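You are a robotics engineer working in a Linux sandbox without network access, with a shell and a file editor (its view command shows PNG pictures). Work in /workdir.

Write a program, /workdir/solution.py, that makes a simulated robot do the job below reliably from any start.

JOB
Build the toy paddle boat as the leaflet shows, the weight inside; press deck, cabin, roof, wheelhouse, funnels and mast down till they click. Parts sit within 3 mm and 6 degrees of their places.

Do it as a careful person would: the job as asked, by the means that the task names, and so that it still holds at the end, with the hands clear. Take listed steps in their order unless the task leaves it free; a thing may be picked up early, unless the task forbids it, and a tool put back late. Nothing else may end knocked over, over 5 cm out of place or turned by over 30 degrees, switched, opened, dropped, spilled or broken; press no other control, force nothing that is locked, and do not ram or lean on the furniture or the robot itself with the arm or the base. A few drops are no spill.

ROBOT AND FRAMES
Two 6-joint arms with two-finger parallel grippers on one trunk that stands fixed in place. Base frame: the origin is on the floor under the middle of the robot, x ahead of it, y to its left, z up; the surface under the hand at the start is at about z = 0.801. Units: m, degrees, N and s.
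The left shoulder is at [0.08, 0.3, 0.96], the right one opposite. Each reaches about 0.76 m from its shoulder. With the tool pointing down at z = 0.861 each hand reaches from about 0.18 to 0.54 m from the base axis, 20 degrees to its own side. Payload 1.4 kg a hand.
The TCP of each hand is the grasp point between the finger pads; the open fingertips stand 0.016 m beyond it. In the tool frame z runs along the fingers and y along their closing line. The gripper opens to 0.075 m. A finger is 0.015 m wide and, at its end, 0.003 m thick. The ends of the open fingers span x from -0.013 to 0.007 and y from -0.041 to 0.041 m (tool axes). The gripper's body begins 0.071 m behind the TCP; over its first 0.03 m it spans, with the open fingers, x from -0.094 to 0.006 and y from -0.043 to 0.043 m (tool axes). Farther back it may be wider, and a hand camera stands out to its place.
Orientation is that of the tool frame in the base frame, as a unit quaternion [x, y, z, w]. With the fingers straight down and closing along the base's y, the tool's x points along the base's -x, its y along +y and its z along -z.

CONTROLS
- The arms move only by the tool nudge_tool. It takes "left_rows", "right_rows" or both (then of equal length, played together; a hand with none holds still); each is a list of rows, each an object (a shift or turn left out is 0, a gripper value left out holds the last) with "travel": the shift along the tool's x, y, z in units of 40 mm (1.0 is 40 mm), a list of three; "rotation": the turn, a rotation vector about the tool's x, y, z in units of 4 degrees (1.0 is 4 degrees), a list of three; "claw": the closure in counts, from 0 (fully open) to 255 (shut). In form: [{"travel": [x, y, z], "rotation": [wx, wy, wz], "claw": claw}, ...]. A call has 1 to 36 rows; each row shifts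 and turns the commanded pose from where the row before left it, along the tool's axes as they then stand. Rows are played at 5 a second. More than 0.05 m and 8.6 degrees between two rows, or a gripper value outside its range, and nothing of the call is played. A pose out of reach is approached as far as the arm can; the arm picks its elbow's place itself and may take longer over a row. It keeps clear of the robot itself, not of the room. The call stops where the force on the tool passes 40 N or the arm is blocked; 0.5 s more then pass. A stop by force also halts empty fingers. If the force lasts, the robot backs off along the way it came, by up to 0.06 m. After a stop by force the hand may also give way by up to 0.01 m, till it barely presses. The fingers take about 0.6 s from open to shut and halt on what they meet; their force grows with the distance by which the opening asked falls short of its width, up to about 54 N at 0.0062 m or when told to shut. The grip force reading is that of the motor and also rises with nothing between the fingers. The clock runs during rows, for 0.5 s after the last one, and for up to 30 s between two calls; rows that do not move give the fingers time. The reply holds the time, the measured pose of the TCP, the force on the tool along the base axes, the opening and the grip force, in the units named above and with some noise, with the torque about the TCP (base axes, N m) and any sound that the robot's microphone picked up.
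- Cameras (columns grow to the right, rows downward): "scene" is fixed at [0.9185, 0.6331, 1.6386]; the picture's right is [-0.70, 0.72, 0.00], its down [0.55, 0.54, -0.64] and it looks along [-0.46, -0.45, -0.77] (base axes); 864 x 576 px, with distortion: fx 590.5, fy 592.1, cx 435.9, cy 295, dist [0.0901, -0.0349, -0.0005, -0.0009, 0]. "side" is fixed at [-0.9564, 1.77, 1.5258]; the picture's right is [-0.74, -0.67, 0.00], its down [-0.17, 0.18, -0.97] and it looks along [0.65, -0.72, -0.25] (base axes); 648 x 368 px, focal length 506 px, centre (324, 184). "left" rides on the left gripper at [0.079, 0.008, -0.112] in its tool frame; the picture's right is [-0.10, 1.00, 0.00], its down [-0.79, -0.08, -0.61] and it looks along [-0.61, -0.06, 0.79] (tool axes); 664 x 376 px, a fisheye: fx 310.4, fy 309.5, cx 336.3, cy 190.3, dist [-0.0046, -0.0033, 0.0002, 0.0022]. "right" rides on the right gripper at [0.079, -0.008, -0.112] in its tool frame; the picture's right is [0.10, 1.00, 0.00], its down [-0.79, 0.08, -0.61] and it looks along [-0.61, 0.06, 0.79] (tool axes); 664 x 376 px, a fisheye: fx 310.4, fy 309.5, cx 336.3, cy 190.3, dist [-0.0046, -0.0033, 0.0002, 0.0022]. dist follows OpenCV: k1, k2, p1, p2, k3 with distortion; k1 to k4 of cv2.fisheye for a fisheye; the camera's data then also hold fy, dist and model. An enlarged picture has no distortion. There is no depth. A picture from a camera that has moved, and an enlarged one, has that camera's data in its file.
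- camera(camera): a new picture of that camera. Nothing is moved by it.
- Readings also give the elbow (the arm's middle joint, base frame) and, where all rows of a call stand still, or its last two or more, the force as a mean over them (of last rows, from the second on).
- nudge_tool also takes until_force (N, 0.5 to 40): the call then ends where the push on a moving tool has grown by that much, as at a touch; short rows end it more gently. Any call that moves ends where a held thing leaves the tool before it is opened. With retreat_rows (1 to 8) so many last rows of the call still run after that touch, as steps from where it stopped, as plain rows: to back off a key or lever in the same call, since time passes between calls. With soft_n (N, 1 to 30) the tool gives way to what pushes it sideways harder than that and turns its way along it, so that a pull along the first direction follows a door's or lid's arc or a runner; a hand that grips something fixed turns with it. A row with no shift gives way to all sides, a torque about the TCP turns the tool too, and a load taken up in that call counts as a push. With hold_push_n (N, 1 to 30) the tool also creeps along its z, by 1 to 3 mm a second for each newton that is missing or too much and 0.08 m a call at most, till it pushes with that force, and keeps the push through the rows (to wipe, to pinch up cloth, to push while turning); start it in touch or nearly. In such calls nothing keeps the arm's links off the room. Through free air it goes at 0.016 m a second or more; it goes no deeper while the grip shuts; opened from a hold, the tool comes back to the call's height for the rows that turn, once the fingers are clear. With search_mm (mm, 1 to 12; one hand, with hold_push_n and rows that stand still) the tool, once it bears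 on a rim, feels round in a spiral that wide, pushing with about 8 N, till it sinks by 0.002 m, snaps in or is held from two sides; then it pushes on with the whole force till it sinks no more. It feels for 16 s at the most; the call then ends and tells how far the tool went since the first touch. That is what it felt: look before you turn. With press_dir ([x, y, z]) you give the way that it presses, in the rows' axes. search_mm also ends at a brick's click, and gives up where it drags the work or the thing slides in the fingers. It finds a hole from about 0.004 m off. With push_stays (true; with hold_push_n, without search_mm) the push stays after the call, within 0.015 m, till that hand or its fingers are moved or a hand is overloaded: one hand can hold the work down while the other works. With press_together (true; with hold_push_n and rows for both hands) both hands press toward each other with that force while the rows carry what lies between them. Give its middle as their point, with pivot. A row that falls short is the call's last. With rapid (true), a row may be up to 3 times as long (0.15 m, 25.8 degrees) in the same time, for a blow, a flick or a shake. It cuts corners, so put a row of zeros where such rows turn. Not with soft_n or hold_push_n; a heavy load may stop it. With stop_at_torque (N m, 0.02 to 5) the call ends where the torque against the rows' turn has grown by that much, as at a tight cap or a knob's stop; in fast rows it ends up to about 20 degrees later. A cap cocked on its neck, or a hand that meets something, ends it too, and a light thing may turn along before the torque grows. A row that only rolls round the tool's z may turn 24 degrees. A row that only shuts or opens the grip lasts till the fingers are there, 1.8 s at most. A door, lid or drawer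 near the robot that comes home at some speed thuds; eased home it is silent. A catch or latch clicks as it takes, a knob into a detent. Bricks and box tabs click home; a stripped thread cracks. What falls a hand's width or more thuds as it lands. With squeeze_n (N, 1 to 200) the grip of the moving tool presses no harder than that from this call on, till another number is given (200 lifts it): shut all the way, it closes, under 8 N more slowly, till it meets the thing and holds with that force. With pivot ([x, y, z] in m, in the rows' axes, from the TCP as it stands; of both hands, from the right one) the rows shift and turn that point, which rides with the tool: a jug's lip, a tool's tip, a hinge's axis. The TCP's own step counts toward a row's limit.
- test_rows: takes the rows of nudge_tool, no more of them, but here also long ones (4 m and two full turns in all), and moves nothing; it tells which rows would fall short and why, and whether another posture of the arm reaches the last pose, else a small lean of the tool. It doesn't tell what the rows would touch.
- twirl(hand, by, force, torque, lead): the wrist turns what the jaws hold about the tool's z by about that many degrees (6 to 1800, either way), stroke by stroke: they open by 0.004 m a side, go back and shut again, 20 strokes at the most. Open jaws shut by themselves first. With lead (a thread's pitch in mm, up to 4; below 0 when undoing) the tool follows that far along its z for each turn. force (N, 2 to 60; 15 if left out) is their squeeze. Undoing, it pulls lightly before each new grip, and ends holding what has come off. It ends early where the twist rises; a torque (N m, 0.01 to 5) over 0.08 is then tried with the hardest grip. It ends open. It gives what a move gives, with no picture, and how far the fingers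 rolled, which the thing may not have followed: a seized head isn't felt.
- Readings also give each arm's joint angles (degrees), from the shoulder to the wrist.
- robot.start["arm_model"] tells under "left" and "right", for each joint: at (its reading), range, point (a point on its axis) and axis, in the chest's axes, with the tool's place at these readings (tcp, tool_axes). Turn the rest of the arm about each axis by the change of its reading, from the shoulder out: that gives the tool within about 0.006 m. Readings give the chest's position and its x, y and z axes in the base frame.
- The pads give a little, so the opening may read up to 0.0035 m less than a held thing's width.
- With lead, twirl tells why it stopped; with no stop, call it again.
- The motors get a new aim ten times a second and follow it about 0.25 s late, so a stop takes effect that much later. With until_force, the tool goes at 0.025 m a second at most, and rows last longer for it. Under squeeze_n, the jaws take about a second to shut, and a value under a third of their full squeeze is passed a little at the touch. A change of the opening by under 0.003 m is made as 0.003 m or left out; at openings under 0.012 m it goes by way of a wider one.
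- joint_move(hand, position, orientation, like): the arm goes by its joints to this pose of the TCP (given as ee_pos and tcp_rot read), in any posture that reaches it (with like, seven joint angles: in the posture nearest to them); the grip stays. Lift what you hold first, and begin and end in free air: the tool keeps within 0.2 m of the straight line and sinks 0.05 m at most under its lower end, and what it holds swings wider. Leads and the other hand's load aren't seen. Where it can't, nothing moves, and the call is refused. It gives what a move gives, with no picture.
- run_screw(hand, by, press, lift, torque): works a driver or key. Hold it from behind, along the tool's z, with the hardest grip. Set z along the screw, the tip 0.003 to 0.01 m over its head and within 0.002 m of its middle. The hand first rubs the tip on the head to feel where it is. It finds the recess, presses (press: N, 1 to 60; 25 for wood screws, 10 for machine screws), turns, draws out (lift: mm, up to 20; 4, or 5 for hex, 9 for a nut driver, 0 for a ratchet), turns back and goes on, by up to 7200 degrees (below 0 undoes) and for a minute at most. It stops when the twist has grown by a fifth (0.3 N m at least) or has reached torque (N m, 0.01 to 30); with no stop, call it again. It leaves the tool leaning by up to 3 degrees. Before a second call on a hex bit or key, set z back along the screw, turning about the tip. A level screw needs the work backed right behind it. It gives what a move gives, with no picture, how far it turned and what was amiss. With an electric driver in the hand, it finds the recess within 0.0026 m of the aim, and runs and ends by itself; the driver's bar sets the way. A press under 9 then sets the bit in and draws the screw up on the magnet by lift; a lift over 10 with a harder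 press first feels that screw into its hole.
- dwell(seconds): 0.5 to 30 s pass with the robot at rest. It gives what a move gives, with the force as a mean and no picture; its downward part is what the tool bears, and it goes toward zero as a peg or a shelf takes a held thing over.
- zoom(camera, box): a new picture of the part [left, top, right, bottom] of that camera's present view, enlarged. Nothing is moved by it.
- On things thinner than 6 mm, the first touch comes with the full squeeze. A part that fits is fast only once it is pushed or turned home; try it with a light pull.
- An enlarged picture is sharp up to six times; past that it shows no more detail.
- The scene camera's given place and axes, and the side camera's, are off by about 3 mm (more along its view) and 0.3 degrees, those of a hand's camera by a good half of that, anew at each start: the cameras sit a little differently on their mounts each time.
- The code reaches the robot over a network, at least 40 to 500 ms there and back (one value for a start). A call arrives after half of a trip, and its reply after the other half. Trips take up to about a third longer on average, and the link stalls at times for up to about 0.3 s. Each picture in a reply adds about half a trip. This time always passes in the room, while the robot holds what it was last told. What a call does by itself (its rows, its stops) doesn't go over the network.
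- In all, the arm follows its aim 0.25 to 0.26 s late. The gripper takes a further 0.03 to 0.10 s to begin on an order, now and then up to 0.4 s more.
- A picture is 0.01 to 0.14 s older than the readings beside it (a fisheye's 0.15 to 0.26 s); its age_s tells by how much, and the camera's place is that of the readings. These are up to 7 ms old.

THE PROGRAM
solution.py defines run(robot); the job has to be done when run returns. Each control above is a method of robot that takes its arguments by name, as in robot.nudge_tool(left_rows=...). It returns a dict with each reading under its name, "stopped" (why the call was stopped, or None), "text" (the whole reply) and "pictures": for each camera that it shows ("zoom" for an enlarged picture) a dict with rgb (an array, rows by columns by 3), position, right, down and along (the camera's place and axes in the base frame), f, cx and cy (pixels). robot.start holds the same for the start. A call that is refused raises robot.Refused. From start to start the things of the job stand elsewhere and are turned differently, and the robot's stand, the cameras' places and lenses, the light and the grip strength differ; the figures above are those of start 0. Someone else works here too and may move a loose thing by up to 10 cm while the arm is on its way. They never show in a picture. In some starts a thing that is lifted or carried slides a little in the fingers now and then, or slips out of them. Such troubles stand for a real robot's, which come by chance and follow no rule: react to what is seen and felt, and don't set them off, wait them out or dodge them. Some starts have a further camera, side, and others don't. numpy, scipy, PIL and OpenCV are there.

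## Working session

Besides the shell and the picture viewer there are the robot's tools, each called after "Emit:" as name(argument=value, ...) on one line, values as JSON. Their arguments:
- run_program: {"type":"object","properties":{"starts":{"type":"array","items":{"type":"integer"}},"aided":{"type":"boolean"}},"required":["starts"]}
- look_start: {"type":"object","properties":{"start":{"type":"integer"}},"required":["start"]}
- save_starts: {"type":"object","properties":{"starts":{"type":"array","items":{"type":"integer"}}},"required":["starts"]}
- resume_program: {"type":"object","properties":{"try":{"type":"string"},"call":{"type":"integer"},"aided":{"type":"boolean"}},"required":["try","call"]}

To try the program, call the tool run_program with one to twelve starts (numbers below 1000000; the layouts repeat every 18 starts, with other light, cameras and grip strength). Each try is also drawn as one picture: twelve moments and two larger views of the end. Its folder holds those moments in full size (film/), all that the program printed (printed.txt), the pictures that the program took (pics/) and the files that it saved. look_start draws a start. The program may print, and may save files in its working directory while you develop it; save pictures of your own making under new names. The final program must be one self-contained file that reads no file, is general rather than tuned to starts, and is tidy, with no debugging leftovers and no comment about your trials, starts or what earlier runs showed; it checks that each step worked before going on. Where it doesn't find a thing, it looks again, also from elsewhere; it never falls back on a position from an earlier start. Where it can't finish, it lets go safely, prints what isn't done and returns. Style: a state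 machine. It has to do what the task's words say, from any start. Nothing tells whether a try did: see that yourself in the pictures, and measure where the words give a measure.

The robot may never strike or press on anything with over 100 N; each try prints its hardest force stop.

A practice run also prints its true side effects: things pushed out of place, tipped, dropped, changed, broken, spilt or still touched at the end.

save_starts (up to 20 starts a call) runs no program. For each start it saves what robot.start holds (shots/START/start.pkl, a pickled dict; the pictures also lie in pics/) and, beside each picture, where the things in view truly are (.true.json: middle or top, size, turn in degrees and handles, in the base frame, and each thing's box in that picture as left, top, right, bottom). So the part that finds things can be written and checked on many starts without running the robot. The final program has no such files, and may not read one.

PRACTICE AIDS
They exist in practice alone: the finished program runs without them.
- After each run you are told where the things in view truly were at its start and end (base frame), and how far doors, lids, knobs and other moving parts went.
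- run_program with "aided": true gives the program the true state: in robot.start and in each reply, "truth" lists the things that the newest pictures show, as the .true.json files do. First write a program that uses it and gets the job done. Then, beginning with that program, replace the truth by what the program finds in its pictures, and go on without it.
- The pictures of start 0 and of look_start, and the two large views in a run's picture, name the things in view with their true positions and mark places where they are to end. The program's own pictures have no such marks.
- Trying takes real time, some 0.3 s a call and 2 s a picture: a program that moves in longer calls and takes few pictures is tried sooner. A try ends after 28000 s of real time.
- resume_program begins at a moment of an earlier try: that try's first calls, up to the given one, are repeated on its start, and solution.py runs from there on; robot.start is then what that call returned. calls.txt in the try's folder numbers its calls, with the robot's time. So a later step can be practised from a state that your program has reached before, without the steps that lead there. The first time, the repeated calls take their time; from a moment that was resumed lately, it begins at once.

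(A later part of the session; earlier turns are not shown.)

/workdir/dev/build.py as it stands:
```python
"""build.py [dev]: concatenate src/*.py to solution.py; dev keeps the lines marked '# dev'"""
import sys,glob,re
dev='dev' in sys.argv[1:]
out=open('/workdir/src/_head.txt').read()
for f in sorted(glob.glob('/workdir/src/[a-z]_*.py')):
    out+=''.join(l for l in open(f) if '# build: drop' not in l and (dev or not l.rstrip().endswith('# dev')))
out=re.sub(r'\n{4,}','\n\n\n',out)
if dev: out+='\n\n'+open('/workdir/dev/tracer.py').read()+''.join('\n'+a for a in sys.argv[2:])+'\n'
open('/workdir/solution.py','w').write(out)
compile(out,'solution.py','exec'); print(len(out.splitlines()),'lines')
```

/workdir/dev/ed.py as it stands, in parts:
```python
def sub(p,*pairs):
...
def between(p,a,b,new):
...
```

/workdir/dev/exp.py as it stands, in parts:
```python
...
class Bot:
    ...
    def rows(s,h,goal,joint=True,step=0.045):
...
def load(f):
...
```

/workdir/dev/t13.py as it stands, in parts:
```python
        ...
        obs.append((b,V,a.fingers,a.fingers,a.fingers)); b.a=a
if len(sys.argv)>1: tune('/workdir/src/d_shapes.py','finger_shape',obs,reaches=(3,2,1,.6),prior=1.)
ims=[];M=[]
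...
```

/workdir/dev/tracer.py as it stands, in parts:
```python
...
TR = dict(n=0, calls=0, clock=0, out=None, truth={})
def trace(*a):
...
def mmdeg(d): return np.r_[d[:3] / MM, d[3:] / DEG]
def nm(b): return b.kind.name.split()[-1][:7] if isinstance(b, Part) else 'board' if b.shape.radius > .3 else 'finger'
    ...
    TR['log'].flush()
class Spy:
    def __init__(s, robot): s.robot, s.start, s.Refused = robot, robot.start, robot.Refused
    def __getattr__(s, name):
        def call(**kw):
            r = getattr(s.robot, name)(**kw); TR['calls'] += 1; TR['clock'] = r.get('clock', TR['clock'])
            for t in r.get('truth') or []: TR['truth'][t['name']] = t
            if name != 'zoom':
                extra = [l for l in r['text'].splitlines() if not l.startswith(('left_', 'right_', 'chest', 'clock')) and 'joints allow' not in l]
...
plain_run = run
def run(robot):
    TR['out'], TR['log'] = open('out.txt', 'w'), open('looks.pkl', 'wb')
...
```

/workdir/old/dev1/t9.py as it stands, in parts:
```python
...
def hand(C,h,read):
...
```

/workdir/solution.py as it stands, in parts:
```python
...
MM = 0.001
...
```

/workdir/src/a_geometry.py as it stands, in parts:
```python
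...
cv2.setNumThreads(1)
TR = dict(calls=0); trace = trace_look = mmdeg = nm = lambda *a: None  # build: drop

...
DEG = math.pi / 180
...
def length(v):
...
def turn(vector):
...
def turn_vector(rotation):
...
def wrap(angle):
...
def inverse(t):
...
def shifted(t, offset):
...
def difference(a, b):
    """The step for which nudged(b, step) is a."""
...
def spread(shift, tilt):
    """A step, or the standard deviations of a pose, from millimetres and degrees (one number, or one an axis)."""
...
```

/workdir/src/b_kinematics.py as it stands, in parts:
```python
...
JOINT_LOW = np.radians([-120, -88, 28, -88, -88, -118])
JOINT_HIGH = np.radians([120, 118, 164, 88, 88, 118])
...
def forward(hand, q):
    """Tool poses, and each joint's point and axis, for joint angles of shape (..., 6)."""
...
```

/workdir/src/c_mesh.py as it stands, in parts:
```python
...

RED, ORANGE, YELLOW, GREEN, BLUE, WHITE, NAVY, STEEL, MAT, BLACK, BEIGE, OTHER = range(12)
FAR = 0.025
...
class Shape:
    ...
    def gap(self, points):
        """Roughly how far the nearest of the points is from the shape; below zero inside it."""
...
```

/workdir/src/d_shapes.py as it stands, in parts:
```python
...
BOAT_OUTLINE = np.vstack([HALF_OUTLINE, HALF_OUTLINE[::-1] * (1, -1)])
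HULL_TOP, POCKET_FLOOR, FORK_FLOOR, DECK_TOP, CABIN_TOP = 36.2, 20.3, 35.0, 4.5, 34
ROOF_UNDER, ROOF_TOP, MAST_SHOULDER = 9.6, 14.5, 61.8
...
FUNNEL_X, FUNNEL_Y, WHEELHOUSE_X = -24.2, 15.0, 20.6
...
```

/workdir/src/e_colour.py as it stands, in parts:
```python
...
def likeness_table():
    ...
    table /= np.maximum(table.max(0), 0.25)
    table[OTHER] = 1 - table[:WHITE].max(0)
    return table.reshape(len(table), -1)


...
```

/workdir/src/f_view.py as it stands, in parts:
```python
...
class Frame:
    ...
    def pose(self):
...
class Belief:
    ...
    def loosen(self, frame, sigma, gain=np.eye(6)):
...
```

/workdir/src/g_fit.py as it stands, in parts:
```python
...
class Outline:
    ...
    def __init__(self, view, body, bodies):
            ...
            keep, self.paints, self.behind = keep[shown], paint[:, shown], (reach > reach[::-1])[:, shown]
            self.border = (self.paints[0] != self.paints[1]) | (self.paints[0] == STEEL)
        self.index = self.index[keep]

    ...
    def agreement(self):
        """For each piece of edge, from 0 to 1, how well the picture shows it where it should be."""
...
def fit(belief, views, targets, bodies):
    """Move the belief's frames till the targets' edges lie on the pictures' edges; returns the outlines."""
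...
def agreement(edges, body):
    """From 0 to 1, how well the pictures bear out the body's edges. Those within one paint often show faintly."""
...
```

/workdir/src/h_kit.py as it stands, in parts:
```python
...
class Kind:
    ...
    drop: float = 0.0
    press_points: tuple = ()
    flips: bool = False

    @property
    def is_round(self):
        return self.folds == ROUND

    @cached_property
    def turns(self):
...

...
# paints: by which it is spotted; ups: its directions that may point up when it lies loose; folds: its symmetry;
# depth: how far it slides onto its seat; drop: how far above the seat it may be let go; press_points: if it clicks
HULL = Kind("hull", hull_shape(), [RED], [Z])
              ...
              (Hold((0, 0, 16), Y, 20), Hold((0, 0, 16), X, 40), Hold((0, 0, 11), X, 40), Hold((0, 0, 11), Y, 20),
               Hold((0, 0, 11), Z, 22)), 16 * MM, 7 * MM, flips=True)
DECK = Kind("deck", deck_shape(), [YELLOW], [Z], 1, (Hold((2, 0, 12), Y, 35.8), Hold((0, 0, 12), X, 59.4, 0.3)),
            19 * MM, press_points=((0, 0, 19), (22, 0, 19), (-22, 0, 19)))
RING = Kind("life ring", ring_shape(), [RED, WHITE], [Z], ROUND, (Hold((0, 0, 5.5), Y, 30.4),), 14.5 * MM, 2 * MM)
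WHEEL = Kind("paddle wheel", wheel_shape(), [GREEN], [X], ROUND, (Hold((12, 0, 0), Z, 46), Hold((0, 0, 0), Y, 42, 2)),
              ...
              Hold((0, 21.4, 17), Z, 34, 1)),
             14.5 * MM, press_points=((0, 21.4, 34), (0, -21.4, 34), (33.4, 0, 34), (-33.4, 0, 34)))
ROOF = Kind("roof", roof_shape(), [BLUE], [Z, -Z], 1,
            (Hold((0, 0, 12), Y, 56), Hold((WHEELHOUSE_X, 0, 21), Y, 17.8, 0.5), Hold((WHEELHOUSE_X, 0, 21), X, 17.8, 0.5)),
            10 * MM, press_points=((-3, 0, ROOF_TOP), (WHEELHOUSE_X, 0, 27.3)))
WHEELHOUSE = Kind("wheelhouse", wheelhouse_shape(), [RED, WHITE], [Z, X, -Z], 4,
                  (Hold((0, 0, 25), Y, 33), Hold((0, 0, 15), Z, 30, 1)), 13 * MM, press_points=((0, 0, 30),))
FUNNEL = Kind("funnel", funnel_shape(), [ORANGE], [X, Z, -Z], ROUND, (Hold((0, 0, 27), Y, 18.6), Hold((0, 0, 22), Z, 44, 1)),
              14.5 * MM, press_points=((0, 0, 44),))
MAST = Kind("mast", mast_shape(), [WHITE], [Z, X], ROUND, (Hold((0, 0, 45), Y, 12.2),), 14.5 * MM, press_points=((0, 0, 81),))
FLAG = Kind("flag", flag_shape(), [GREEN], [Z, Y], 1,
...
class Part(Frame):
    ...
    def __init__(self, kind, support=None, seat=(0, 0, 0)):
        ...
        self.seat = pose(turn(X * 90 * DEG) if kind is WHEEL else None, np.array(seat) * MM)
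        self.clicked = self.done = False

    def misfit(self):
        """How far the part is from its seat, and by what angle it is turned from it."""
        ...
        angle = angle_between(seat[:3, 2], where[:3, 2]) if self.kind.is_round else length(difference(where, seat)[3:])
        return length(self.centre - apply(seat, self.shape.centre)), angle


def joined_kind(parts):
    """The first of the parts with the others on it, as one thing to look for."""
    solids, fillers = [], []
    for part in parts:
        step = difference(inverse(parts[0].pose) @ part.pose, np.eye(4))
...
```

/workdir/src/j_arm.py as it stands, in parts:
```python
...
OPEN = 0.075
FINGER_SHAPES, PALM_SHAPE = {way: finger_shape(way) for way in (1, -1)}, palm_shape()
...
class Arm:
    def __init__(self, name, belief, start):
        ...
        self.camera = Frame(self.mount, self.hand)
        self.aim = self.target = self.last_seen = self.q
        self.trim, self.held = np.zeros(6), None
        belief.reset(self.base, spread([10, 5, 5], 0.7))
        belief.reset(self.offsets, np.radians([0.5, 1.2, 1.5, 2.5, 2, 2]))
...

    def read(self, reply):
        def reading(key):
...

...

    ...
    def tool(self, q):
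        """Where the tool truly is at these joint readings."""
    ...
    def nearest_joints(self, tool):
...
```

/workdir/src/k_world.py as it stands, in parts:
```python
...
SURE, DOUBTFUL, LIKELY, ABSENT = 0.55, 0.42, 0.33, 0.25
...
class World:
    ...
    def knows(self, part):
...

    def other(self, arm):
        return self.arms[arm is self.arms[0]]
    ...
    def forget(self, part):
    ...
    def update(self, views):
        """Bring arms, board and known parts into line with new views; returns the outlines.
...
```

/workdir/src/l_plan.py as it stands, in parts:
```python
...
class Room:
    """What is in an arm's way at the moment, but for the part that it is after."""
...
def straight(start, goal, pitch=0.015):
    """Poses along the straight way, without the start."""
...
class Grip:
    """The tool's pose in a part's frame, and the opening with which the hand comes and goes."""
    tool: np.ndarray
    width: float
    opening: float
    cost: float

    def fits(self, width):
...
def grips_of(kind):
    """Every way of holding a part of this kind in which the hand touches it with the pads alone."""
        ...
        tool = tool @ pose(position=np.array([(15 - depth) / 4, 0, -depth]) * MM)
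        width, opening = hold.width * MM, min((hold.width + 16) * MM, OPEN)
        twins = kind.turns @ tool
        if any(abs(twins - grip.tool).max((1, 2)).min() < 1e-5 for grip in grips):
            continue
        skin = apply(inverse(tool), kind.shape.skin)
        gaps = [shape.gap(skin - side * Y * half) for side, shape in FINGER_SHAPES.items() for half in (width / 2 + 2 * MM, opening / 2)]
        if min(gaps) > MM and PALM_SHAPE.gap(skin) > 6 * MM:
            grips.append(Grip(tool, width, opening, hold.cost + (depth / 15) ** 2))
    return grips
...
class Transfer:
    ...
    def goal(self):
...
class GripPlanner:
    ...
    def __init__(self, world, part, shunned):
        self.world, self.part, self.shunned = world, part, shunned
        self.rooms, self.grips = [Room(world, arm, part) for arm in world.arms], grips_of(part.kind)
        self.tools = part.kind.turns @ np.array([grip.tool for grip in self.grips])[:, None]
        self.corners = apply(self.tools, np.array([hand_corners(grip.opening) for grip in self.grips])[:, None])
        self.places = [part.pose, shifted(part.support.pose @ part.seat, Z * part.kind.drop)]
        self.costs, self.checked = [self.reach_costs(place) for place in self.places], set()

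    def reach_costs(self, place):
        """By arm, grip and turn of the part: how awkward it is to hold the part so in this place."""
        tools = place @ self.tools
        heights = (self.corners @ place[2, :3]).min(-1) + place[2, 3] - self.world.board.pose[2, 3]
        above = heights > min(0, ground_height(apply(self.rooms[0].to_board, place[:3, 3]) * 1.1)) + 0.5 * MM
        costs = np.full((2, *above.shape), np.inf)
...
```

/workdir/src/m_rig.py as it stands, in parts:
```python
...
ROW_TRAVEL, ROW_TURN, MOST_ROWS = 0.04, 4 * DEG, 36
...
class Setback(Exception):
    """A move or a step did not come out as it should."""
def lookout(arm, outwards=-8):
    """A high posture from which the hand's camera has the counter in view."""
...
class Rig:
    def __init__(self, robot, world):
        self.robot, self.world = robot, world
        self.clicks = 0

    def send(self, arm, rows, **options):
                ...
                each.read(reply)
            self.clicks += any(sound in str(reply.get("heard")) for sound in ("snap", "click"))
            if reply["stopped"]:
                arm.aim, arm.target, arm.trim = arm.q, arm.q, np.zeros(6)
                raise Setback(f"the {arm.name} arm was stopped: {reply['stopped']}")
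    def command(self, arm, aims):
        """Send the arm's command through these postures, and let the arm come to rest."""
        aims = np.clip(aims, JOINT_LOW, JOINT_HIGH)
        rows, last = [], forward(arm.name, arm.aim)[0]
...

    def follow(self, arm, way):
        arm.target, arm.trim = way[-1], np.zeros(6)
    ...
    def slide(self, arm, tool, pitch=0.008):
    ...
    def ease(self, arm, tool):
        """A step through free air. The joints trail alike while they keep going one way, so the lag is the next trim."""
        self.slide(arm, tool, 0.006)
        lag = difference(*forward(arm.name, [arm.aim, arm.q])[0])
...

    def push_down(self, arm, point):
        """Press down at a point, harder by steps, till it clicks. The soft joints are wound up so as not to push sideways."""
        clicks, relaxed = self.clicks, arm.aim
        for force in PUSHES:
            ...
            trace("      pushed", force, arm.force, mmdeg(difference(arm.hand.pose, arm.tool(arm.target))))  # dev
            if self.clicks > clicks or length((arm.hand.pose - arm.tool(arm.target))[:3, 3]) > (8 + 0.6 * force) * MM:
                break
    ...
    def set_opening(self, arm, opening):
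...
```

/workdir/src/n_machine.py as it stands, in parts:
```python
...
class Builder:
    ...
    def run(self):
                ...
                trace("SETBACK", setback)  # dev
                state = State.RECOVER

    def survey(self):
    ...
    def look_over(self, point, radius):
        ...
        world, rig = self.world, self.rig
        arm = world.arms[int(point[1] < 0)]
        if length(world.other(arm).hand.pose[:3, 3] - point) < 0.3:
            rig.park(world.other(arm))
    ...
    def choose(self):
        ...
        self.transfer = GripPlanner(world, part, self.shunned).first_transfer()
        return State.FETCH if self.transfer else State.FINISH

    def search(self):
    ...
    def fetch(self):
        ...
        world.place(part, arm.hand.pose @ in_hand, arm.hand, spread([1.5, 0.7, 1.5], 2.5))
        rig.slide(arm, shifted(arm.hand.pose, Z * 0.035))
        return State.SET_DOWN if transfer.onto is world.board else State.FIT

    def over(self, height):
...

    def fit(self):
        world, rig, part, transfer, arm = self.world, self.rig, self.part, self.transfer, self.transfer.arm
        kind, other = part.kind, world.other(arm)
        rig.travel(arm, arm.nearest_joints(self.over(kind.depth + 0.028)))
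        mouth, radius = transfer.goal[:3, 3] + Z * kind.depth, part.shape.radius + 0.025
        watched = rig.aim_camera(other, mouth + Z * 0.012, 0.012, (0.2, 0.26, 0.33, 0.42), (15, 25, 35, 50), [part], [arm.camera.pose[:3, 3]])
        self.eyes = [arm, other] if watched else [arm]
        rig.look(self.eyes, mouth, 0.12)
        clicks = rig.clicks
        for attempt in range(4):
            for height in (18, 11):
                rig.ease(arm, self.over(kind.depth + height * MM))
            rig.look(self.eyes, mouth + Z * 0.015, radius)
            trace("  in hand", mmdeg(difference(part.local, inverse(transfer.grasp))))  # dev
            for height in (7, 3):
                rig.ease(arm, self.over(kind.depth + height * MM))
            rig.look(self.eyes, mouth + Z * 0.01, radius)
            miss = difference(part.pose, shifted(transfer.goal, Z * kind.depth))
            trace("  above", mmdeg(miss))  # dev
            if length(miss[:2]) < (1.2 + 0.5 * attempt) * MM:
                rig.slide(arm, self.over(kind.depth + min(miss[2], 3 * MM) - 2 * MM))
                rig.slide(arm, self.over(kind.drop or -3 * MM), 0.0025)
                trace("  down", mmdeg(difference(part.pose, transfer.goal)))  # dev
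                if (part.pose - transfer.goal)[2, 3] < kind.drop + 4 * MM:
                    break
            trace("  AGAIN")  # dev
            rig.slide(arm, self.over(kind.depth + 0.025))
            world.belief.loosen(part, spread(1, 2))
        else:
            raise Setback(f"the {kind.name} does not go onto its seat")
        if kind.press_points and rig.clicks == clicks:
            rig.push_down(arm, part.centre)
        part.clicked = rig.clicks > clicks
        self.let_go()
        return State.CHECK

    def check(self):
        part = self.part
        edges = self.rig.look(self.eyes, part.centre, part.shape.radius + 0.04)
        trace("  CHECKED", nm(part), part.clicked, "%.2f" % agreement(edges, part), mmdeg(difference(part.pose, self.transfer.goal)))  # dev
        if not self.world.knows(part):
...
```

```bash
cd /workdir/dev; sed -n '1,3p;135,136p' ../runs/013_start4/calls.txt | cut -c1-420; cat > t20.py <<'EOF'
import sys,pickle; sys.path.insert(0,'../src')
from b_kinematics import *
np.set_printoptions(precision=2,suppress=True,linewidth=200)
import itertools as it
for s in (5,):
    log=pickle.load(open(f'../runs/013_start{s}/lag.pkl','rb'))
    for key,g in it.groupby(log,key=lambda r:r[:4]):
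        g=list(g); L=np.array([difference(*forward(key[0],[r[5],r[4]])[0])/spread(1,1) for r in g])[2:]
        print(s,key[0][0],'%4.0f'%(key[1][2]/DEG),key[2:], 'mean',L.mean(0),'joint',np.mean([r[5]-r[4] for r in g[2:]],0)/DEG)
EOF
timeout 60 python t20.py
```

```text
1 5.0 s nudge_tool
2 7.9 s nudge_tool
3 9.2 s nudge_tool
135 281.2 s nudge_tool
136 282.9 s nudge_tool
5 l   51 (6, 5) mean [-1.33  0.92 -3.57  0.58  0.52 -0.05] joint [-0.05  0.39  0.03  0.36  0.03 -0.01]
5 l   51 (2.6, 5) mean [-1.49  0.89 -3.37  0.55  0.72 -0.01] joint [-0.01  0.6  -0.41  0.7  -0.13  0.03]
5 l   51 (1.3, 5) mean [-1.95  0.78 -4.03  0.51  0.66  0.1 ] joint [-0.06  0.26  0.37  0.16 -0.07  0.2 ]
5 l   51 (0.7, 5) mean [-1.08 -0.75 -5.24  0.7   0.7  -0.05] joint [-0.15  1.19 -1.02  0.81  0.01  0.1 ]
5 l   51 (1.3, 2.5) mean [ 0.87 -0.7  -6.13  0.8   0.86 -0.1 ] joint [ 0.04  2.36 -3.04  1.87 -0.1  -0.12]
5 l  110 (6, 5) mean [ 1.16 -0.85 -0.77  0.37  0.73 -0.24] joint [-0.15  1.06 -0.98  0.72  0.09 -0.11]
5 l  110 (2.6, 5) mean [ 0.79 -1.61 -0.64  0.36  0.64 -0.07] joint [-0.29  0.97 -0.91  0.68  0.13  0.22]
5 l  110 (1.3, 5) mean [ 1.65 -2.08  0.91  0.3   0.49 -0.12] joint [-0.32  1.01 -1.32  0.9   0.12  0.19]
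5 l  110 (0.7, 5) mean [ 0.65 -0.71  0.29  0.38  0.72 -0.06] joint [-0.14  0.93 -1.07  0.95  0.11  0.07]
5 l  110 (1.3, 2.5) mean [ 0.46 -0.21  2.29  0.36  0.54 -0.12] joint [-0.1   0.71 -1.28  1.2   0.15 -0.03]
5 r   88 (6, 5) mean [-1.3  -0.22 -2.4  -0.23  0.6  -0.12] joint [ 0.02  0.35 -0.04  0.34  0.12 -0.17]
5 r   88 (2.6, 5) mean [-1.17 -0.11 -3.21 -0.25  0.57 -0.14] joint [ 0.03  0.37  0.12  0.15  0.08 -0.2 ]
5 r   88 (1.3, 5) mean [-1.41  0.3  -2.26 -0.19  0.46 -0.08] joint [ 0.11  0.25  0.09  0.18  0.06 -0.21]
5 r   88 (0.7, 5) mean [-1.37  1.89 -2.01 -0.19  0.49 -0.07] joint [ 0.28  0.53 -0.37  0.43  0.05 -0.37]
5 r   88 (1.3, 2.5) mean [-1.5   3.02 -1.1   0.    0.32 -0.12] joint [ 0.39  0.43 -0.42  0.36  0.06 -0.55]
5 r   95 (6, 5) mean [-0.53  3.63  4.36  0.37 -0.78 -0.14] joint [ 0.47 -0.56  0.38 -0.85 -0.39 -0.49]
5 r   95 (2.6, 5) mean [-1.66  3.25  1.1  -0.03  0.04  0.06] joint [ 0.45 -0.03 -0.22  0.19 -0.27 -0.31]
5 r   95 (1.3, 5) mean [-1.44  3.37 -0.59  0.02  0.23  0.15] joint [ 0.4   0.19 -0.24  0.16 -0.07 -0.28]
5 r   95 (0.7, 5) mean [-3.03  3.2  -2.26 -0.04  0.5   0.22] joint [ 0.43  0.08  0.17  0.12 -0.   -0.29]
5 r   95 (1.3, 2.5) mean [-3.97  3.19 -0.99 -0.07  0.46  0.25] joint [ 0.49 -0.17  0.27  0.25 -0.05 -0.29]
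```

```bash
cd /workdir/dev; cat > t21.py <<'EOF'
import sys,pickle; sys.path.insert(0,'../src')
from n_machine import *
np.set_printoptions(precision=2,suppress=True,linewidth=200)
import itertools as it
start=pickle.load(open('../shots/5/start.pkl','rb')); start.update(pickle.load(open('../runs/013_start5/start.pkl','rb')))
real=pickle.load(open(f'../runs/013_start5/lag.pkl','rb'))
for name,ft,fr in (('3',lambda t:np.round(t,3),lambda t:np.round(t,3)),('0.1mm',lambda t:np.round(np.array(t)*.04,4)/.04,lambda t:np.array(t)),('0.1mm+rad4',lambda t:np.round(np.array(t)*.04,4)/.04,lambda t:np.round(np.array(t)*4*DEG,4)/4/DEG)):
    class R:
        def nudge_tool(s,**kw):
            (k,rows),=kw.items(); h=k[:-5]
            for r in rows:
                if r: cmd[h]=cmd[h]@pose(turn(fr(r['rotation'])*4*DEG),ft(r['travel'])*.04)
            return dict(start,stopped=None)
    world = World(start); rig = Rig(R(), world); log = []; cmd={a.name:forward(a.name,a.q)[0] for a in world.arms}
    for arm, qs in zip(world.arms, ([[-45.9, 44, 50.7, 69, -9.4, -42.4], [-20, 10, 110, 55, 5, 20]], [[35, 27, 87.7, 52, -12, -47.3], [25, 40, 95, 5, 20, 60]])):
        for q in np.radians(qs):
            top = shifted(arm.tool(q), Z * (1.0 - arm.tool(q)[2, 3]))
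            for pitch, step in ((6, 5), (2.6, 5), (1.3, 5), (0.7, 5), (1.3, 2.5)):
                rig.slide(arm, top, 0.02)
                for k in range(1, 10):
                    rig.slide(arm, shifted(top, -Z * (5 + k * step) * MM), pitch * MM)
                    log.append(difference(forward(arm.name,real[len(log)][5])[0],cmd[arm.name])/spread(1,1))
        rig.slide(arm, arm.tool(lookout(arm, 30)), 0.03)
    L=np.array(log).reshape(-1,9,6)[:,2:].mean(1)
    print(name); print(L.T.round(1))
EOF
timeout 100 python t21.py
```

```text
3
[[-1.5 -1.5 -2.1 -1.7 -0.1 -0.  -0.3  0.1 -0.7 -0.9 -1.3 -1.1 -0.9 -0.5 -0.3  0.7 -0.2  0.1 -1.  -1.6]
 [ 0.8  0.6  0.3 -1.3 -1.4 -1.7 -2.7 -2.9 -1.  -0.2 -0.2 -0.1  0.3  1.3  1.9  2.6  2.1  2.5  3.1  3.7]
 [-3.7 -3.6 -3.9 -4.8 -5.4  0.4  0.5  1.9  2.3  4.8 -2.4 -3.5 -2.3 -1.5 -0.2  5.3  2.2 -0.1 -1.7 -0.6]
 [ 0.6  0.5  0.5  0.8  0.9  0.5  0.4  0.4  0.5  0.4 -0.2 -0.2 -0.2 -0.2  0.   0.4 -0.   0.  -0.  -0.1]
 [ 0.5  0.7  0.6  0.7  0.8  0.7  0.6  0.5  0.7  0.5  0.6  0.6  0.5  0.5  0.3 -0.8  0.   0.2  0.5  0.5]
 [-0.1 -0.   0.2 -0.  -0.1 -0.2 -0.  -0.1 -0.  -0.1 -0.1 -0.2 -0.1 -0.1 -0.1 -0.1  0.1  0.1  0.2  0.2]]
0.1mm
[[-1.  -0.9 -1.4 -1.5 -0.7 -0.  -0.2 -0.3 -0.2 -0.3 -1.5 -0.9 -0.8 -0.6 -0.6  0.2 -0.6 -1.1 -0.8 -0.9]
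 [ 0.6  0.3  0.3 -0.   0.1  0.3 -0.9 -0.6 -0.7 -0.5 -0.   0.5 -0.1 -0.1 -0.1  0.  -0.1  0.7  0.6  0.7]
 [-3.9 -3.3 -3.5 -3.2 -4.   1.8  2.4  3.   1.8  2.8 -2.1 -2.5 -1.1 -1.   0.2  5.7  2.8  1.2 -1.6 -1.5]
 [ 0.6  0.5  0.5  0.7  0.8  0.4  0.4  0.3  0.4  0.4 -0.2 -0.2 -0.2 -0.2  0.   0.4 -0.   0.  -0.  -0.1]
 [ 0.5  0.7  0.7  0.7  0.9  0.7  0.6  0.5  0.7  0.5  0.6  0.6  0.5  0.5  0.3 -0.8  0.   0.2  0.5  0.5]
 [-0.  -0.   0.1 -0.  -0.1 -0.2 -0.1 -0.1 -0.1 -0.1 -0.1 -0.1 -0.1 -0.1 -0.1 -0.1  0.1  0.1  0.2  0.2]]
0.1mm+rad4
[[-1.1 -1.  -1.5 -1.6 -0.8 -0.4 -0.6 -0.7 -0.6 -0.7 -1.4 -0.9 -0.8 -0.5 -0.5  0.3 -0.5 -1.1 -0.7 -0.8]
 [ 0.7  0.4  0.3 -0.   0.2  0.3 -0.9 -0.7 -0.8 -0.5 -0.1  0.5 -0.1 -0.1 -0.1 -0.1 -0.2  0.6  0.5  0.6]
 [-4.  -3.5 -3.6 -3.4 -4.1  1.6  2.2  2.8  1.6  2.6 -2.1 -2.5 -1.1 -1.   0.2  5.7  2.8  1.2 -1.7 -1.5]
 [ 0.7  0.6  0.6  0.8  0.8  0.3  0.3  0.2  0.3  0.3 -0.2 -0.2 -0.2 -0.2  0.   0.4 -0.   0.  -0.  -0.1]
 [ 0.5  0.7  0.6  0.8  1.   0.8  0.8  0.6  0.8  0.7  0.6  0.6  0.5  0.5  0.3 -0.8  0.1  0.3  0.5  0.5]
 [-0.1 -0.   0.1  0.1 -0.  -0.2  0.  -0.   0.  -0.  -0.2 -0.2 -0.1 -0.1 -0.2 -0.2  0.   0.1  0.2  0.2]]
```

```bash
cd /workdir/dev
cat > /tmp/e.py <<'EOF'
from ed import *
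sub('c_mesh.py','MAT, BLACK, BEIGE, OTHER = range(12)','MAT, BLACK, BEIGE, MIRROR, OTHER = range(13)')
sub('e_colour.py','    table[OTHER] = 1 - table[:WHITE].max(0)\n','    table[MIRROR], table[OTHER] = table[[STEEL, RED]].max(0), 1 - table[:WHITE].max(0)\n')
sub('g_fit.py','''            self.border = (self.paints[0] != self.paints[1]) | (self.paints[0] == STEEL)
''','''            self.paints[self.paints == STEEL] = MIRROR
            self.border = (self.paints[0] != self.paints[1]) | (self.paints[0] == MIRROR)
''')
sub('d_shapes.py','36.2, 20.3, 35.0','36.2, 24.0, 35.0')
sub('h_kit.py','16 * MM, 7 * MM, flips','12 * MM, 6 * MM, flips')
sub('j_arm.py','''        self.aim = self.target = self.last_seen = self.q
        self.trim, self.held = np.zeros(6), None
''','''        self.last_seen, self.held = self.q, None
        self.halt()
''','''    def read(self, reply):''','''    def halt(self):
        """Note that the arm's command stands where the arm does."""
        self.aim = self.target = self.q
        self.sent, self.trim = forward(self.name, self.q)[0], np.zeros(6)

    def read(self, reply):''')
sub('m_rig.py','arm.aim, arm.target, arm.trim = arm.q, arm.q, np.zeros(6)','arm.halt()')
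between('m_rig.py','        aims = np.clip(aims','    def follow','''        aims, rows = np.clip(aims, JOINT_LOW, JOINT_HIGH), []
        for target in forward(arm.name, aims)[0]:
            for step in straight(arm.sent, target, 0.045):
                change = inverse(arm.sent) @ step
                shift, angles = (change[:3, 3] / MM).round(1) * MM, (turn_vector(change[:3, :3]) / DEG).round(1) * DEG
                rows.append({"travel": (shift / ROW_TRAVEL).tolist(), "rotation": (angles / ROW_TURN).tolist()})
                arm.sent = arm.sent @ pose(turn(angles), shift)
        arm.aim = aims[-1]
        self.send(arm, rows + [{}])

''')
sub('m_rig.py','self.slide(arm, tool, 0.006)','self.slide(arm, tool, 0.003)','''    def push_down(''','''    def lower(self, arm, tool):
        """Take the tool down to a pose, leading it on while it stays short; returns how far above the pose it ends."""
        for lead in (4 * MM, 3 * MM, 0):
            self.slide(arm, tool, 0.0025)
            above = (arm.hand.pose - tool)[2, 3]
            if above < 1.5 * MM:
                break
            arm.trim[2] -= min(above, lead)
        return above

    def push_down(''')
sub('l_plan.py','''        self.rooms, self.grips = [Room(world, arm, part) for arm in world.arms], grips_of(part.kind)
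''','''        self.rooms, self.grips = [Room(world, arm, part) for arm in world.arms], grips_of(part.kind)
        holder = world.holder
        if holder:
            self.grips = self.grips + [Grip(inverse(part.local), holder.width + 0.5 * MM, 0)]
''','''        self.costs, self.checked = [self.reach_costs(place) for place in self.places], set()
''','''        self.costs, self.checked = [self.reach_costs(place) for place in self.places], set()
        if holder:
            hold = world.arms.index(holder), len(self.grips) - 1, 0
            self.costs[0].fill(np.inf)
            self.costs[0][hold] = 0
            self.checked.add((0, *hold))
''','''    """The tool's pose in a part's frame, and the opening with which the hand comes and goes."""
    tool: np.ndarray
    width: float
    opening: float
    cost: float
''','''    """The tool's pose in a part's frame, and the part's width between the pads."""
    tool: np.ndarray
    width: float
    cost: float

    @property
    def opening(self):
        """With which the hand comes and goes."""
        return min(self.width + 16 * MM, OPEN)
''','''        width, opening = hold.width * MM, min((hold.width + 16) * MM, OPEN)
        twins = kind.turns @ tool
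        if any(abs(twins - grip.tool).max((1, 2)).min() < 1e-5 for grip in grips):
            continue
''','''        grip, twins = Grip(tool, hold.width * MM, hold.cost + (depth / 15) ** 2), kind.turns @ tool
        if any(abs(twins - other.tool).max((1, 2)).min() < 1e-5 for other in grips):
            continue
''','''        gaps = [shape.gap(skin - side * Y * half) for side, shape in FINGER_SHAPES.items() for half in (width / 2 + 2 * MM, opening / 2)]
''','''        gaps = [shape.gap(skin - side * Y * width / 2) for side, shape in FINGER_SHAPES.items()
                for width in (grip.width + 4 * MM, grip.opening)]
''','grips.append(Grip(tool, width, opening, hold.cost + (depth / 15) ** 2))','grips.append(grip)')
sub('k_world.py','''    def other(self, arm):''','''    @property
    def holder(self):
        return next((arm for arm in self.arms if arm.held), None)

    def other(self, arm):''')
between('n_machine.py','    def fit(self):','def run(robot)','''    def fit(self):
        world, rig, part, transfer, arm = self.world, self.rig, self.part, self.transfer, self.transfer.arm
        kind, other = part.kind, world.other(arm)
        rig.travel(arm, arm.nearest_joints(self.over(kind.depth + 0.03)))
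        mouth, radius = transfer.goal[:3, 3] + Z * kind.depth, part.shape.radius + 0.025
        watched = rig.aim_camera(other, mouth + Z * 0.012, 0.012, (0.2, 0.26, 0.33, 0.42), (15, 25, 35, 50), [part], [arm.camera.pose[:3, 3]])
        self.eyes = [arm, other] if watched else [arm]
        world.belief.loosen(part, spread([2, 0.3, 2], [1, 4, 1]))
        rig.look(self.eyes, mouth, 0.12)
        for attempt in range(4):
            slipped = difference(part.local, inverse(transfer.grasp))
            trace("  in hand", mmdeg(slipped))  # dev
            if length(slipped / spread(7, 9)) > 1:
                return State.CHOOSE
            for height in (18, 12):
                rig.ease(arm, self.over(kind.depth + height * MM))
            rig.look(self.eyes, mouth + Z * 0.015, radius)
            for height in (7, 3):
                rig.ease(arm, self.over(kind.depth + height * MM))
            rig.look(self.eyes, mouth + Z * 0.01, radius)
            miss = difference(part.pose, shifted(transfer.goal, Z * kind.depth))
            trace("  above", mmdeg(miss))  # dev
            if length(miss[:2]) < (1.3 + 0.4 * attempt) * MM and rig.lower(arm, self.over(kind.depth - 6 * MM)) < 3 * MM:
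                rig.clicked = False
                rig.lower(arm, self.over(kind.drop or 3 * MM))
                trace("  down", mmdeg(difference(part.pose, transfer.goal)))  # dev
                return State.PRESS if kind.clicks else State.CHECK
            trace("  AGAIN", mmdeg(difference(part.pose, shifted(transfer.goal, Z * kind.depth))))  # dev
            rig.slide(arm, self.over(kind.depth + 0.03))
            world.belief.loosen(part, spread(1, 2))
        self.shunned.append(self.over(kind.drop))
        raise Setback(f"the {kind.name} does not go onto its seat")

    def press(self):
        if not self.rig.clicked:
            self.rig.push_down(self.transfer.arm, self.part.centre)
        self.part.clicked |= self.rig.clicked
        self.part.presses += 1
        return State.CHECK

    def check(self):
        part = self.part
        self.let_go()
        edges = self.rig.look(self.eyes, part.centre, part.shape.radius + 0.04)
        trace("  CHECKED", nm(part), part.clicked, "%.2f" % agreement(edges, part), mmdeg(difference(part.pose, self.transfer.goal)), true_place(part))  # dev
        if self.world.knows(part) and agreement(edges, part) > LIKELY:
            part.done = part.clicked or part.is_seated and (part.presses > 2 or not part.kind.clicks)
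        return State.CHOOSE

    def recover(self):
        """Draw the hand back from whatever it met, and see whether it still holds its part."""
        world, rig = self.world, self.rig
        self.attempts += 1
        if self.attempts > MOST_ATTEMPTS:
            return State.FINISH
        if self.transfer is None:
            return State.SURVEY
        arm, grip = self.transfer.arm, self.transfer.grip
        rig.send(arm, [{}] * 3)
        if arm.held and grip.fits(arm.width):
            rig.slide(arm, shifted(arm.hand.pose, Z * 0.02))
            return State.CHOOSE
        if arm.held:
            arm.held = None
            world.forget(self.part)
        rig.set_opening(arm, grip.opening)
        rig.slide(arm, backed_off(arm.hand.pose))
        return State.CHOOSE

    def finish(self):
        for arm in self.world.arms:
            self.rig.park(arm)
        return State.END


''')
sub('n_machine.py','''                state = State.RECOVER
''','''                state = State.END if state is State.FINISH else State.RECOVER
''','''        return State.FETCH if self.transfer else State.FINISH
''','''        if self.transfer is None:
            return State.FINISH
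        return self.carry() if world.holder else State.FETCH

    def carry(self):
        return State.SET_DOWN if self.transfer.onto is self.world.board else State.FIT
''','''        rig.slide(arm, shifted(arm.hand.pose, Z * 0.035))
        return State.SET_DOWN if transfer.onto is world.board else State.FIT
''','''        if part.presses and part.misfit()[0] < 5 * MM:
            return State.PRESS
        rig.slide(arm, shifted(arm.hand.pose, Z * 0.035))
        return self.carry()
''','''        arm = world.arms[int(point[1] < 0)]
''','''        arm = world.arms[int(point[1] < 0)]
''')
sub('m_rig.py','self.clicks = 0','self.clicked = False','self.clicks += any','self.clicked |= any','clicks, relaxed = self.clicks, arm.aim','relaxed = arm.aim','if self.clicks > clicks or','if self.clicked or')
sub('h_kit.py','    press_points: tuple = ()\n','    clicks: bool = False\n','press_points=((0, 0, 19), (22, 0, 19), (-22, 0, 19))','clicks=True',
 'press_points=((0, 21.4, 34), (0, -21.4, 34), (33.4, 0, 34), (-33.4, 0, 34))','clicks=True','press_points=((-3, 0, ROOF_TOP), (WHEELHOUSE_X, 0, 27.3))','clicks=True',
 'press_points=((0, 0, 30),)','clicks=True','press_points=((0, 0, 44),)','clicks=True','press_points=((0, 0, 81),)','clicks=True','; press_points: if it clicks','',
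 '        self.clicked = self.done = False\n','        self.presses, self.clicked, self.done = 0, False, False\n',
 '''shape.centre)), angle
''','''shape.centre)), angle

    @property
    def is_seated(self):
        shift, angle = self.misfit()
        return shift < 2.4 * MM and angle < 4.5 * DEG
''')
sub('a_geometry.py','trace = trace_look =','trace = true_place = trace_look =')
sub('/workdir/dev/tracer.py','class Spy:','''def true_place(part):
    T = TR['truth']; key = part.kind.name.split()[-1]
    if 'boat hull' not in T: return ''
    h = T['boat hull']; R = turn(Z * h['turn'] * DEG); out = []
    for t in TR['last']:
        if t['name'].split()[-1] == key: out.append(np.r_[(np.array(t['middle']) - h['middle']) @ R / MM, wrap((t['turn'] - h['turn']) * DEG) / DEG, t.get('tilt', 0)])
    return ('true', out)
class Spy:''',"for t in r.get('truth') or []: TR['truth'][t['name']] = t","for t in r.get('truth') or []: TR['truth'][t['name']] = t\n            if name == 'zoom': TR['last'] = r.get('truth') or []")
EOF
PYTHONPATH=. python /tmp/e.py; python -c "
import json,glob
print(json.load(open(glob.glob('../shots/5/pics/*scene.true.json')[0]))[:2] if 0 else open(glob.glob('../shots/5/**/*scene*.true.json',recursive=True)[0]).read()[:900].replace('\n','').replace('  ',''))"
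```

```text
{"time_s": 0.0, "things": [{"name": "boat hull", "centre": [0.347, -0.153, 0.831], "size": [0.22, 0.084, 0.055], "yaw": -57.0, "tilt": 0, "foot_top_z": [0.803, 0.858], "box": [418, 295, 500, 427]}, {"name": "metal weight", "centre": [0.321, 0.093, 0.814], "size": [0.04, 0.02, 0.022], "yaw": 52.0, "tilt": 0, "foot_top_z": [0.803, 0.825], "box": [549, 274, 576, 290]}, {"name": "paddle wheel", "centre": [0.327, 0.156, 0.825], "size": [0.044, 0.074, 0.044], "yaw": -93.0, "tilt": 4, "foot_top_z": [0.802, 0.849], "box": [575, 244, 613, 281]}, {"name": "green flag", "centre": [0.385, 0.278, 0.812], "size": [0.033, 0.013, 0.017], "yaw": 51.0, "tilt": 0, "foot_top_z": [0.803, 0.82], "box": [656, 251, 677, 263]}, {"name": "life ring", "centre": [0.396, 0.008, 0.808], "size": [0.028, 0.028, 0.01], "yaw": -173.0, "tilt": 0, "foot_top_z": [0.803, 0.813], "box": [545, 331, 564, 348]}, {"name": "boat d
```

```bash
cd /workdir/dev; sed -i "s/\['turn'\]/['yaw']/g; s/\['middle'\]/['centre']/g" tracer.py; sed -i 's/Y, 30.4),)/Y, 29),)/' ../src/h_kit.py; python build.py dev
```

```text
2101 lines
```

Emit:
run_program(starts=[3,4,5], aided=true)

```text
start 3: the program ran to its end; ended at 253 s after 167 calls; force stops 0; side effects: pb cabin is still touched; picture: runs/014_start3/film.png
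truly, at the start (base frame, m): boat hull middle [0.411, -0.018, 0.837], turned -88.0 degrees; metal weight middle [0.321, 0.042, 0.82], turned -179.0 degrees; paddle wheel middle [0.35, 0.266, 0.831], turned -88.0 degrees; green flag middle [0.405, 0.14, 0.818], turned -126.0 degrees; life ring middle [0.302, 0.11, 0.814], turned -32.0 degrees; boat deck middle [0.45, 0.263, 0.819], turned -88.0 degrees; boat cabin middle [0.478, -0.203, 0.826], turned -88.0 degrees; cabin roof middle [0.506, -0.436, 0.823], turned 113.0 degrees; boat wheelhouse middle [0.409, -0.257, 0.824], turned 4.0 degrees; orange funnel middle [0.38, -0.434, 0.819], turned 85.0 degrees; orange funnel middle [0.497, -0.128, 0.819], turned -80.0 degrees; boat mast middle [0.38, -0.391, 0.85], turned -88.0 degrees; spare toothbrush head middle [0.561, 0.286, 0.839], turned -88.0 degrees; spare toothbrush head middle [0.562, 0.256, 0.839], turned -88.0 degrees; tweezers middle [0.568, 0.362, 0.804], turned -8.0 degrees; dabber dish middle [0.593, -0.298, 0.892], slid to -0.0 (shut 0.0, open 0.004)
truly, at the end (base frame, m): boat hull middle [0.413, -0.017, 0.837], turned -85.0 degrees; metal weight middle [0.414, -0.028, 0.844], turned -85.0 degrees; paddle wheel middle [0.405, 0.081, 0.847], turned -85.0 degrees; green flag middle [0.405, 0.14, 0.818], turned -126.0 degrees; life ring middle [0.408, 0.033, 0.855], turned 133.0 degrees; boat deck middle [0.414, -0.037, 0.855], turned -85.0 degrees; boat cabin middle [0.477, -0.203, 0.852], turned -88.0 degrees; cabin roof middle [0.506, -0.436, 0.823], turned 113.0 degrees; boat wheelhouse middle [0.409, -0.257, 0.824], turned 4.0 degrees; orange funnel middle [0.38, -0.434, 0.819], turned 45.0 degrees; orange funnel middle [0.497, -0.128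, 0.819], turned -40.0 degrees; boat mast middle [0.38, -0.391, 0.85], turned -88.0 degrees; polish remover dabber middle [0.593, -0.298, 0.843], turned -88.0 degrees; dabber dish middle [0.593, -0.298, 0.892], slid to -0.0 (shut 0.0, open 0.004); boat work board middle [0.406, -0.02, 0.81], turned -88.0 degrees; nail care drawer middle [0.518, -0.116, 0.66], slid to 0.0 (shut 0.0, open 0.425)
truly, parts that move: dabber dish slides from 0 (shut) to 4 (open) mm: -0 at the start, -0 to -0 on the way, -0 at the end; nail care drawer slides from 0 (shut) to 425 (open) mm: 0 at the start, 0 to 0 on the way, 0 at the end; makeup drawer slides from 0 (shut) to 425 (open) mm: 0 at the start, 0 to 0 on the way, 0 at the end
put.  You should
    pick the coordinate with the least range.  The hull will have the
    correct topology.
  - determine the flat containing the points, rotate the points
    into a coordinate plane, and delete the other coordinates.
  - add one or more points to make the input full dimensional.

start 4: the program ran to its end; ended at 415 s after 199 calls; force stops 0; side effects: pb cabin is still touched; picture: runs/014_start4/film.png
truly, at the start (base frame, m): boat hull middle [0.415, -0.04, 0.839], turned -88.0 degrees; metal weight middle [0.356, 0.322, 0.823], turned -172.0 degrees; paddle wheel middle [0.347, 0.182, 0.834], turned -83.0 degrees; green flag middle [0.304, 0.119, 0.82], turned -169.0 degrees; life ring middle [0.506, -0.082, 0.817], turned 93.0 degrees; boat deck middle [0.447, 0.187, 0.821], turned -83.0 degrees; boat cabin middle [0.486, -0.279, 0.829], turned 172.0 degrees; cabin roof middle [0.513, -0.434, 0.826], turned -140.0 degrees; boat wheelhouse middle [0.319, -0.058, 0.827], turned 75.0 degrees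; orange funnel middle [0.388, -0.446, 0.821], turned 37.0 degrees; orange funnel middle [0.436, -0.504, 0.821], turned 11.0 degrees; boat mast middle [0.432, -0.471, 0.852], turned -83.0 degrees; tweezers middle [0.556, 0.295, 0.807], turned -3.0 degrees; spare toothbrush head middle [0.555, 0.219, 0.842], turned -83.0 degrees; pacifier middle [0.542, 0.404, 0.827], turned -83.0 degrees; spare toothbrush head middle [0.558, 0.189, 0.842], turned -83.0 degrees
truly, at the end (base frame, m): boat hull middle [0.39, -0.032, 0.839], turned -93.0 degrees; metal weight middle [0.389, -0.044, 0.847], turned 87.0 degrees; paddle wheel middle [0.394, 0.066, 0.85], turned -93.0 degrees; green flag middle [0.304, 0.119, 0.82], turned -169.0 degrees; life ring middle [0.392, 0.016, 0.858], turned 95.0 degrees; boat deck middle [0.389, -0.053, 0.857], turned -93.0 degrees; boat cabin middle [0.485, -0.28, 0.854], turned 172.0 degrees; cabin roof middle [0.513, -0.434, 0.826], turned -140.0 degrees; boat wheelhouse middle [0.319, -0.058, 0.827], turned 75.0 degrees; orange funnel middle [0.388, -0.446, 0.821], turned -4.0 degrees; orange funnel middle [0.436, -0.504, 0.821], turned -30.0 degrees; boat mast middle [0.432, -0.471, 0.852], turned -83.0 degrees; polish remover dabber middle [0.636, -0.361, 0.845], turned -83.0 degrees; dabber dish middle [0.636, -0.361, 0.894], slid to -0.0 (shut 0.0, open 0.004); boat work board middle [0.426, -0.099, 0.812], turned -83.0 degrees; spare toothbrush head middle [0.555, 0.219, 0.842], turned -83.0 degrees
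truly, parts that move: dabber dish slides from 0 (shut) to 4 (open) mm: -0 at the start, -0 to -0 on the way, -0 at the end; nail care drawer slides from 0 (shut) to 425 (open) mm: 0 at the start, 0 to 0 on the way, 0 at the end; makeup drawer slides from 0 (shut) to 425 (open) mm: 0 at the start, 0 to 0 on the way, 0 at the end; roller set switch turns from -11 (shut) to 11 (open) degrees: -11 at the start, -11 to -11 on the way, -11 at the end
put.  You should
    pick the coordinate with the least range.  The hull will have the
    correct topology.
  - determine the flat containing the points, rotate the points
    into a coordinate plane, and delete the other coordinates.
  - add one or more points to make the input full dimensional.

start 5: the program ran to its end; ended at 286 s after 170 calls; force stops 0; side effects: pb deck is still touched; picture: runs/014_start5/film.png
truly, at the start (base frame, m): boat hull middle [0.347, -0.153, 0.831], turned -57.0 degrees; metal weight middle [0.321, 0.093, 0.814], turned 52.0 degrees; paddle wheel middle [0.327, 0.156, 0.825], turned -93.0 degrees; green flag middle [0.385, 0.278, 0.812], turned 51.0 degrees; life ring middle [0.396, 0.008, 0.808], turned -173.0 degrees; boat deck middle [0.426, 0.144, 0.813], turned -93.0 degrees; boat cabin middle [0.394, -0.352, 0.82], turned -48.0 degrees; cabin roof middle [0.362, -0.539, 0.817], turned -102.0 degrees; boat wheelhouse middle [0.31, 0.003, 0.818], turned -115.0 degrees; orange funnel middle [0.251, -0.435, 0.813], turned -70.0 degrees; orange funnel middle [0.263, -0.517, 0.813], turned 4.0 degrees; boat mast middle [0.298, -0.502, 0.844], turned -93.0 degrees; dabber dish middle [0.518, -0.428, 0.885], slid to -0.0 (shut 0.0, open 0.004); boat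 work board middle [0.357, -0.134, 0.804], turned -93.0 degrees; polish remover dabber middle [0.518, -0.428, 0.837], turned -93.0 degrees; pacifier middle [0.558, 0.341, 0.818], turned -93.0 degrees
truly, at the end (base frame, m): boat hull middle [0.329, 0.403, 1.073], turned 25.0 degrees; metal weight middle [0.343, 0.408, 1.073], turned -155.0 degrees; paddle wheel middle [0.327, 0.156, 0.825], turned -93.0 degrees; green flag middle [0.385, 0.278, 0.812], turned 51.0 degrees; life ring middle [0.396, 0.008, 0.808], turned -173.0 degrees; boat deck middle [0.355, 0.412, 1.078], turned 25.0 degrees; boat cabin middle [0.394, -0.352, 0.82], turned -48.0 degrees; cabin roof middle [0.362, -0.539, 0.817], turned -102.0 degrees; boat wheelhouse middle [0.31, 0.003, 0.818], turned -115.0 degrees; orange funnel middle [0.251, -0.434, 0.813], turned -30.0 degrees; orange funnel middle [0.263, -0.517, 0.813], turned -37.0 degrees; boat mast middle [0.298, -0.502, 0.844], turned -93.0 degrees; dabber dish middle [0.518, -0.428, 0.885], slid to -0.0 (shut 0.0, open 0.004); polish remover dabber middle [0.518, -0.428, 0.837], turned -93.0 degrees; gel pot lid middle [0.512, -0.538, 0.822], turned -93.0 degrees; gel polish pot middle [0.512, -0.538, 0.806], turned -93.0 degrees
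truly, parts that move: dabber dish slides from 0 (shut) to 4 (open) mm: -0 at the start, -0 to -0 on the way, -0 at the end; nail care drawer slides from 0 (shut) to 425 (open) mm: 0 at the start, 0 to 0 on the way, 0 at the end
```

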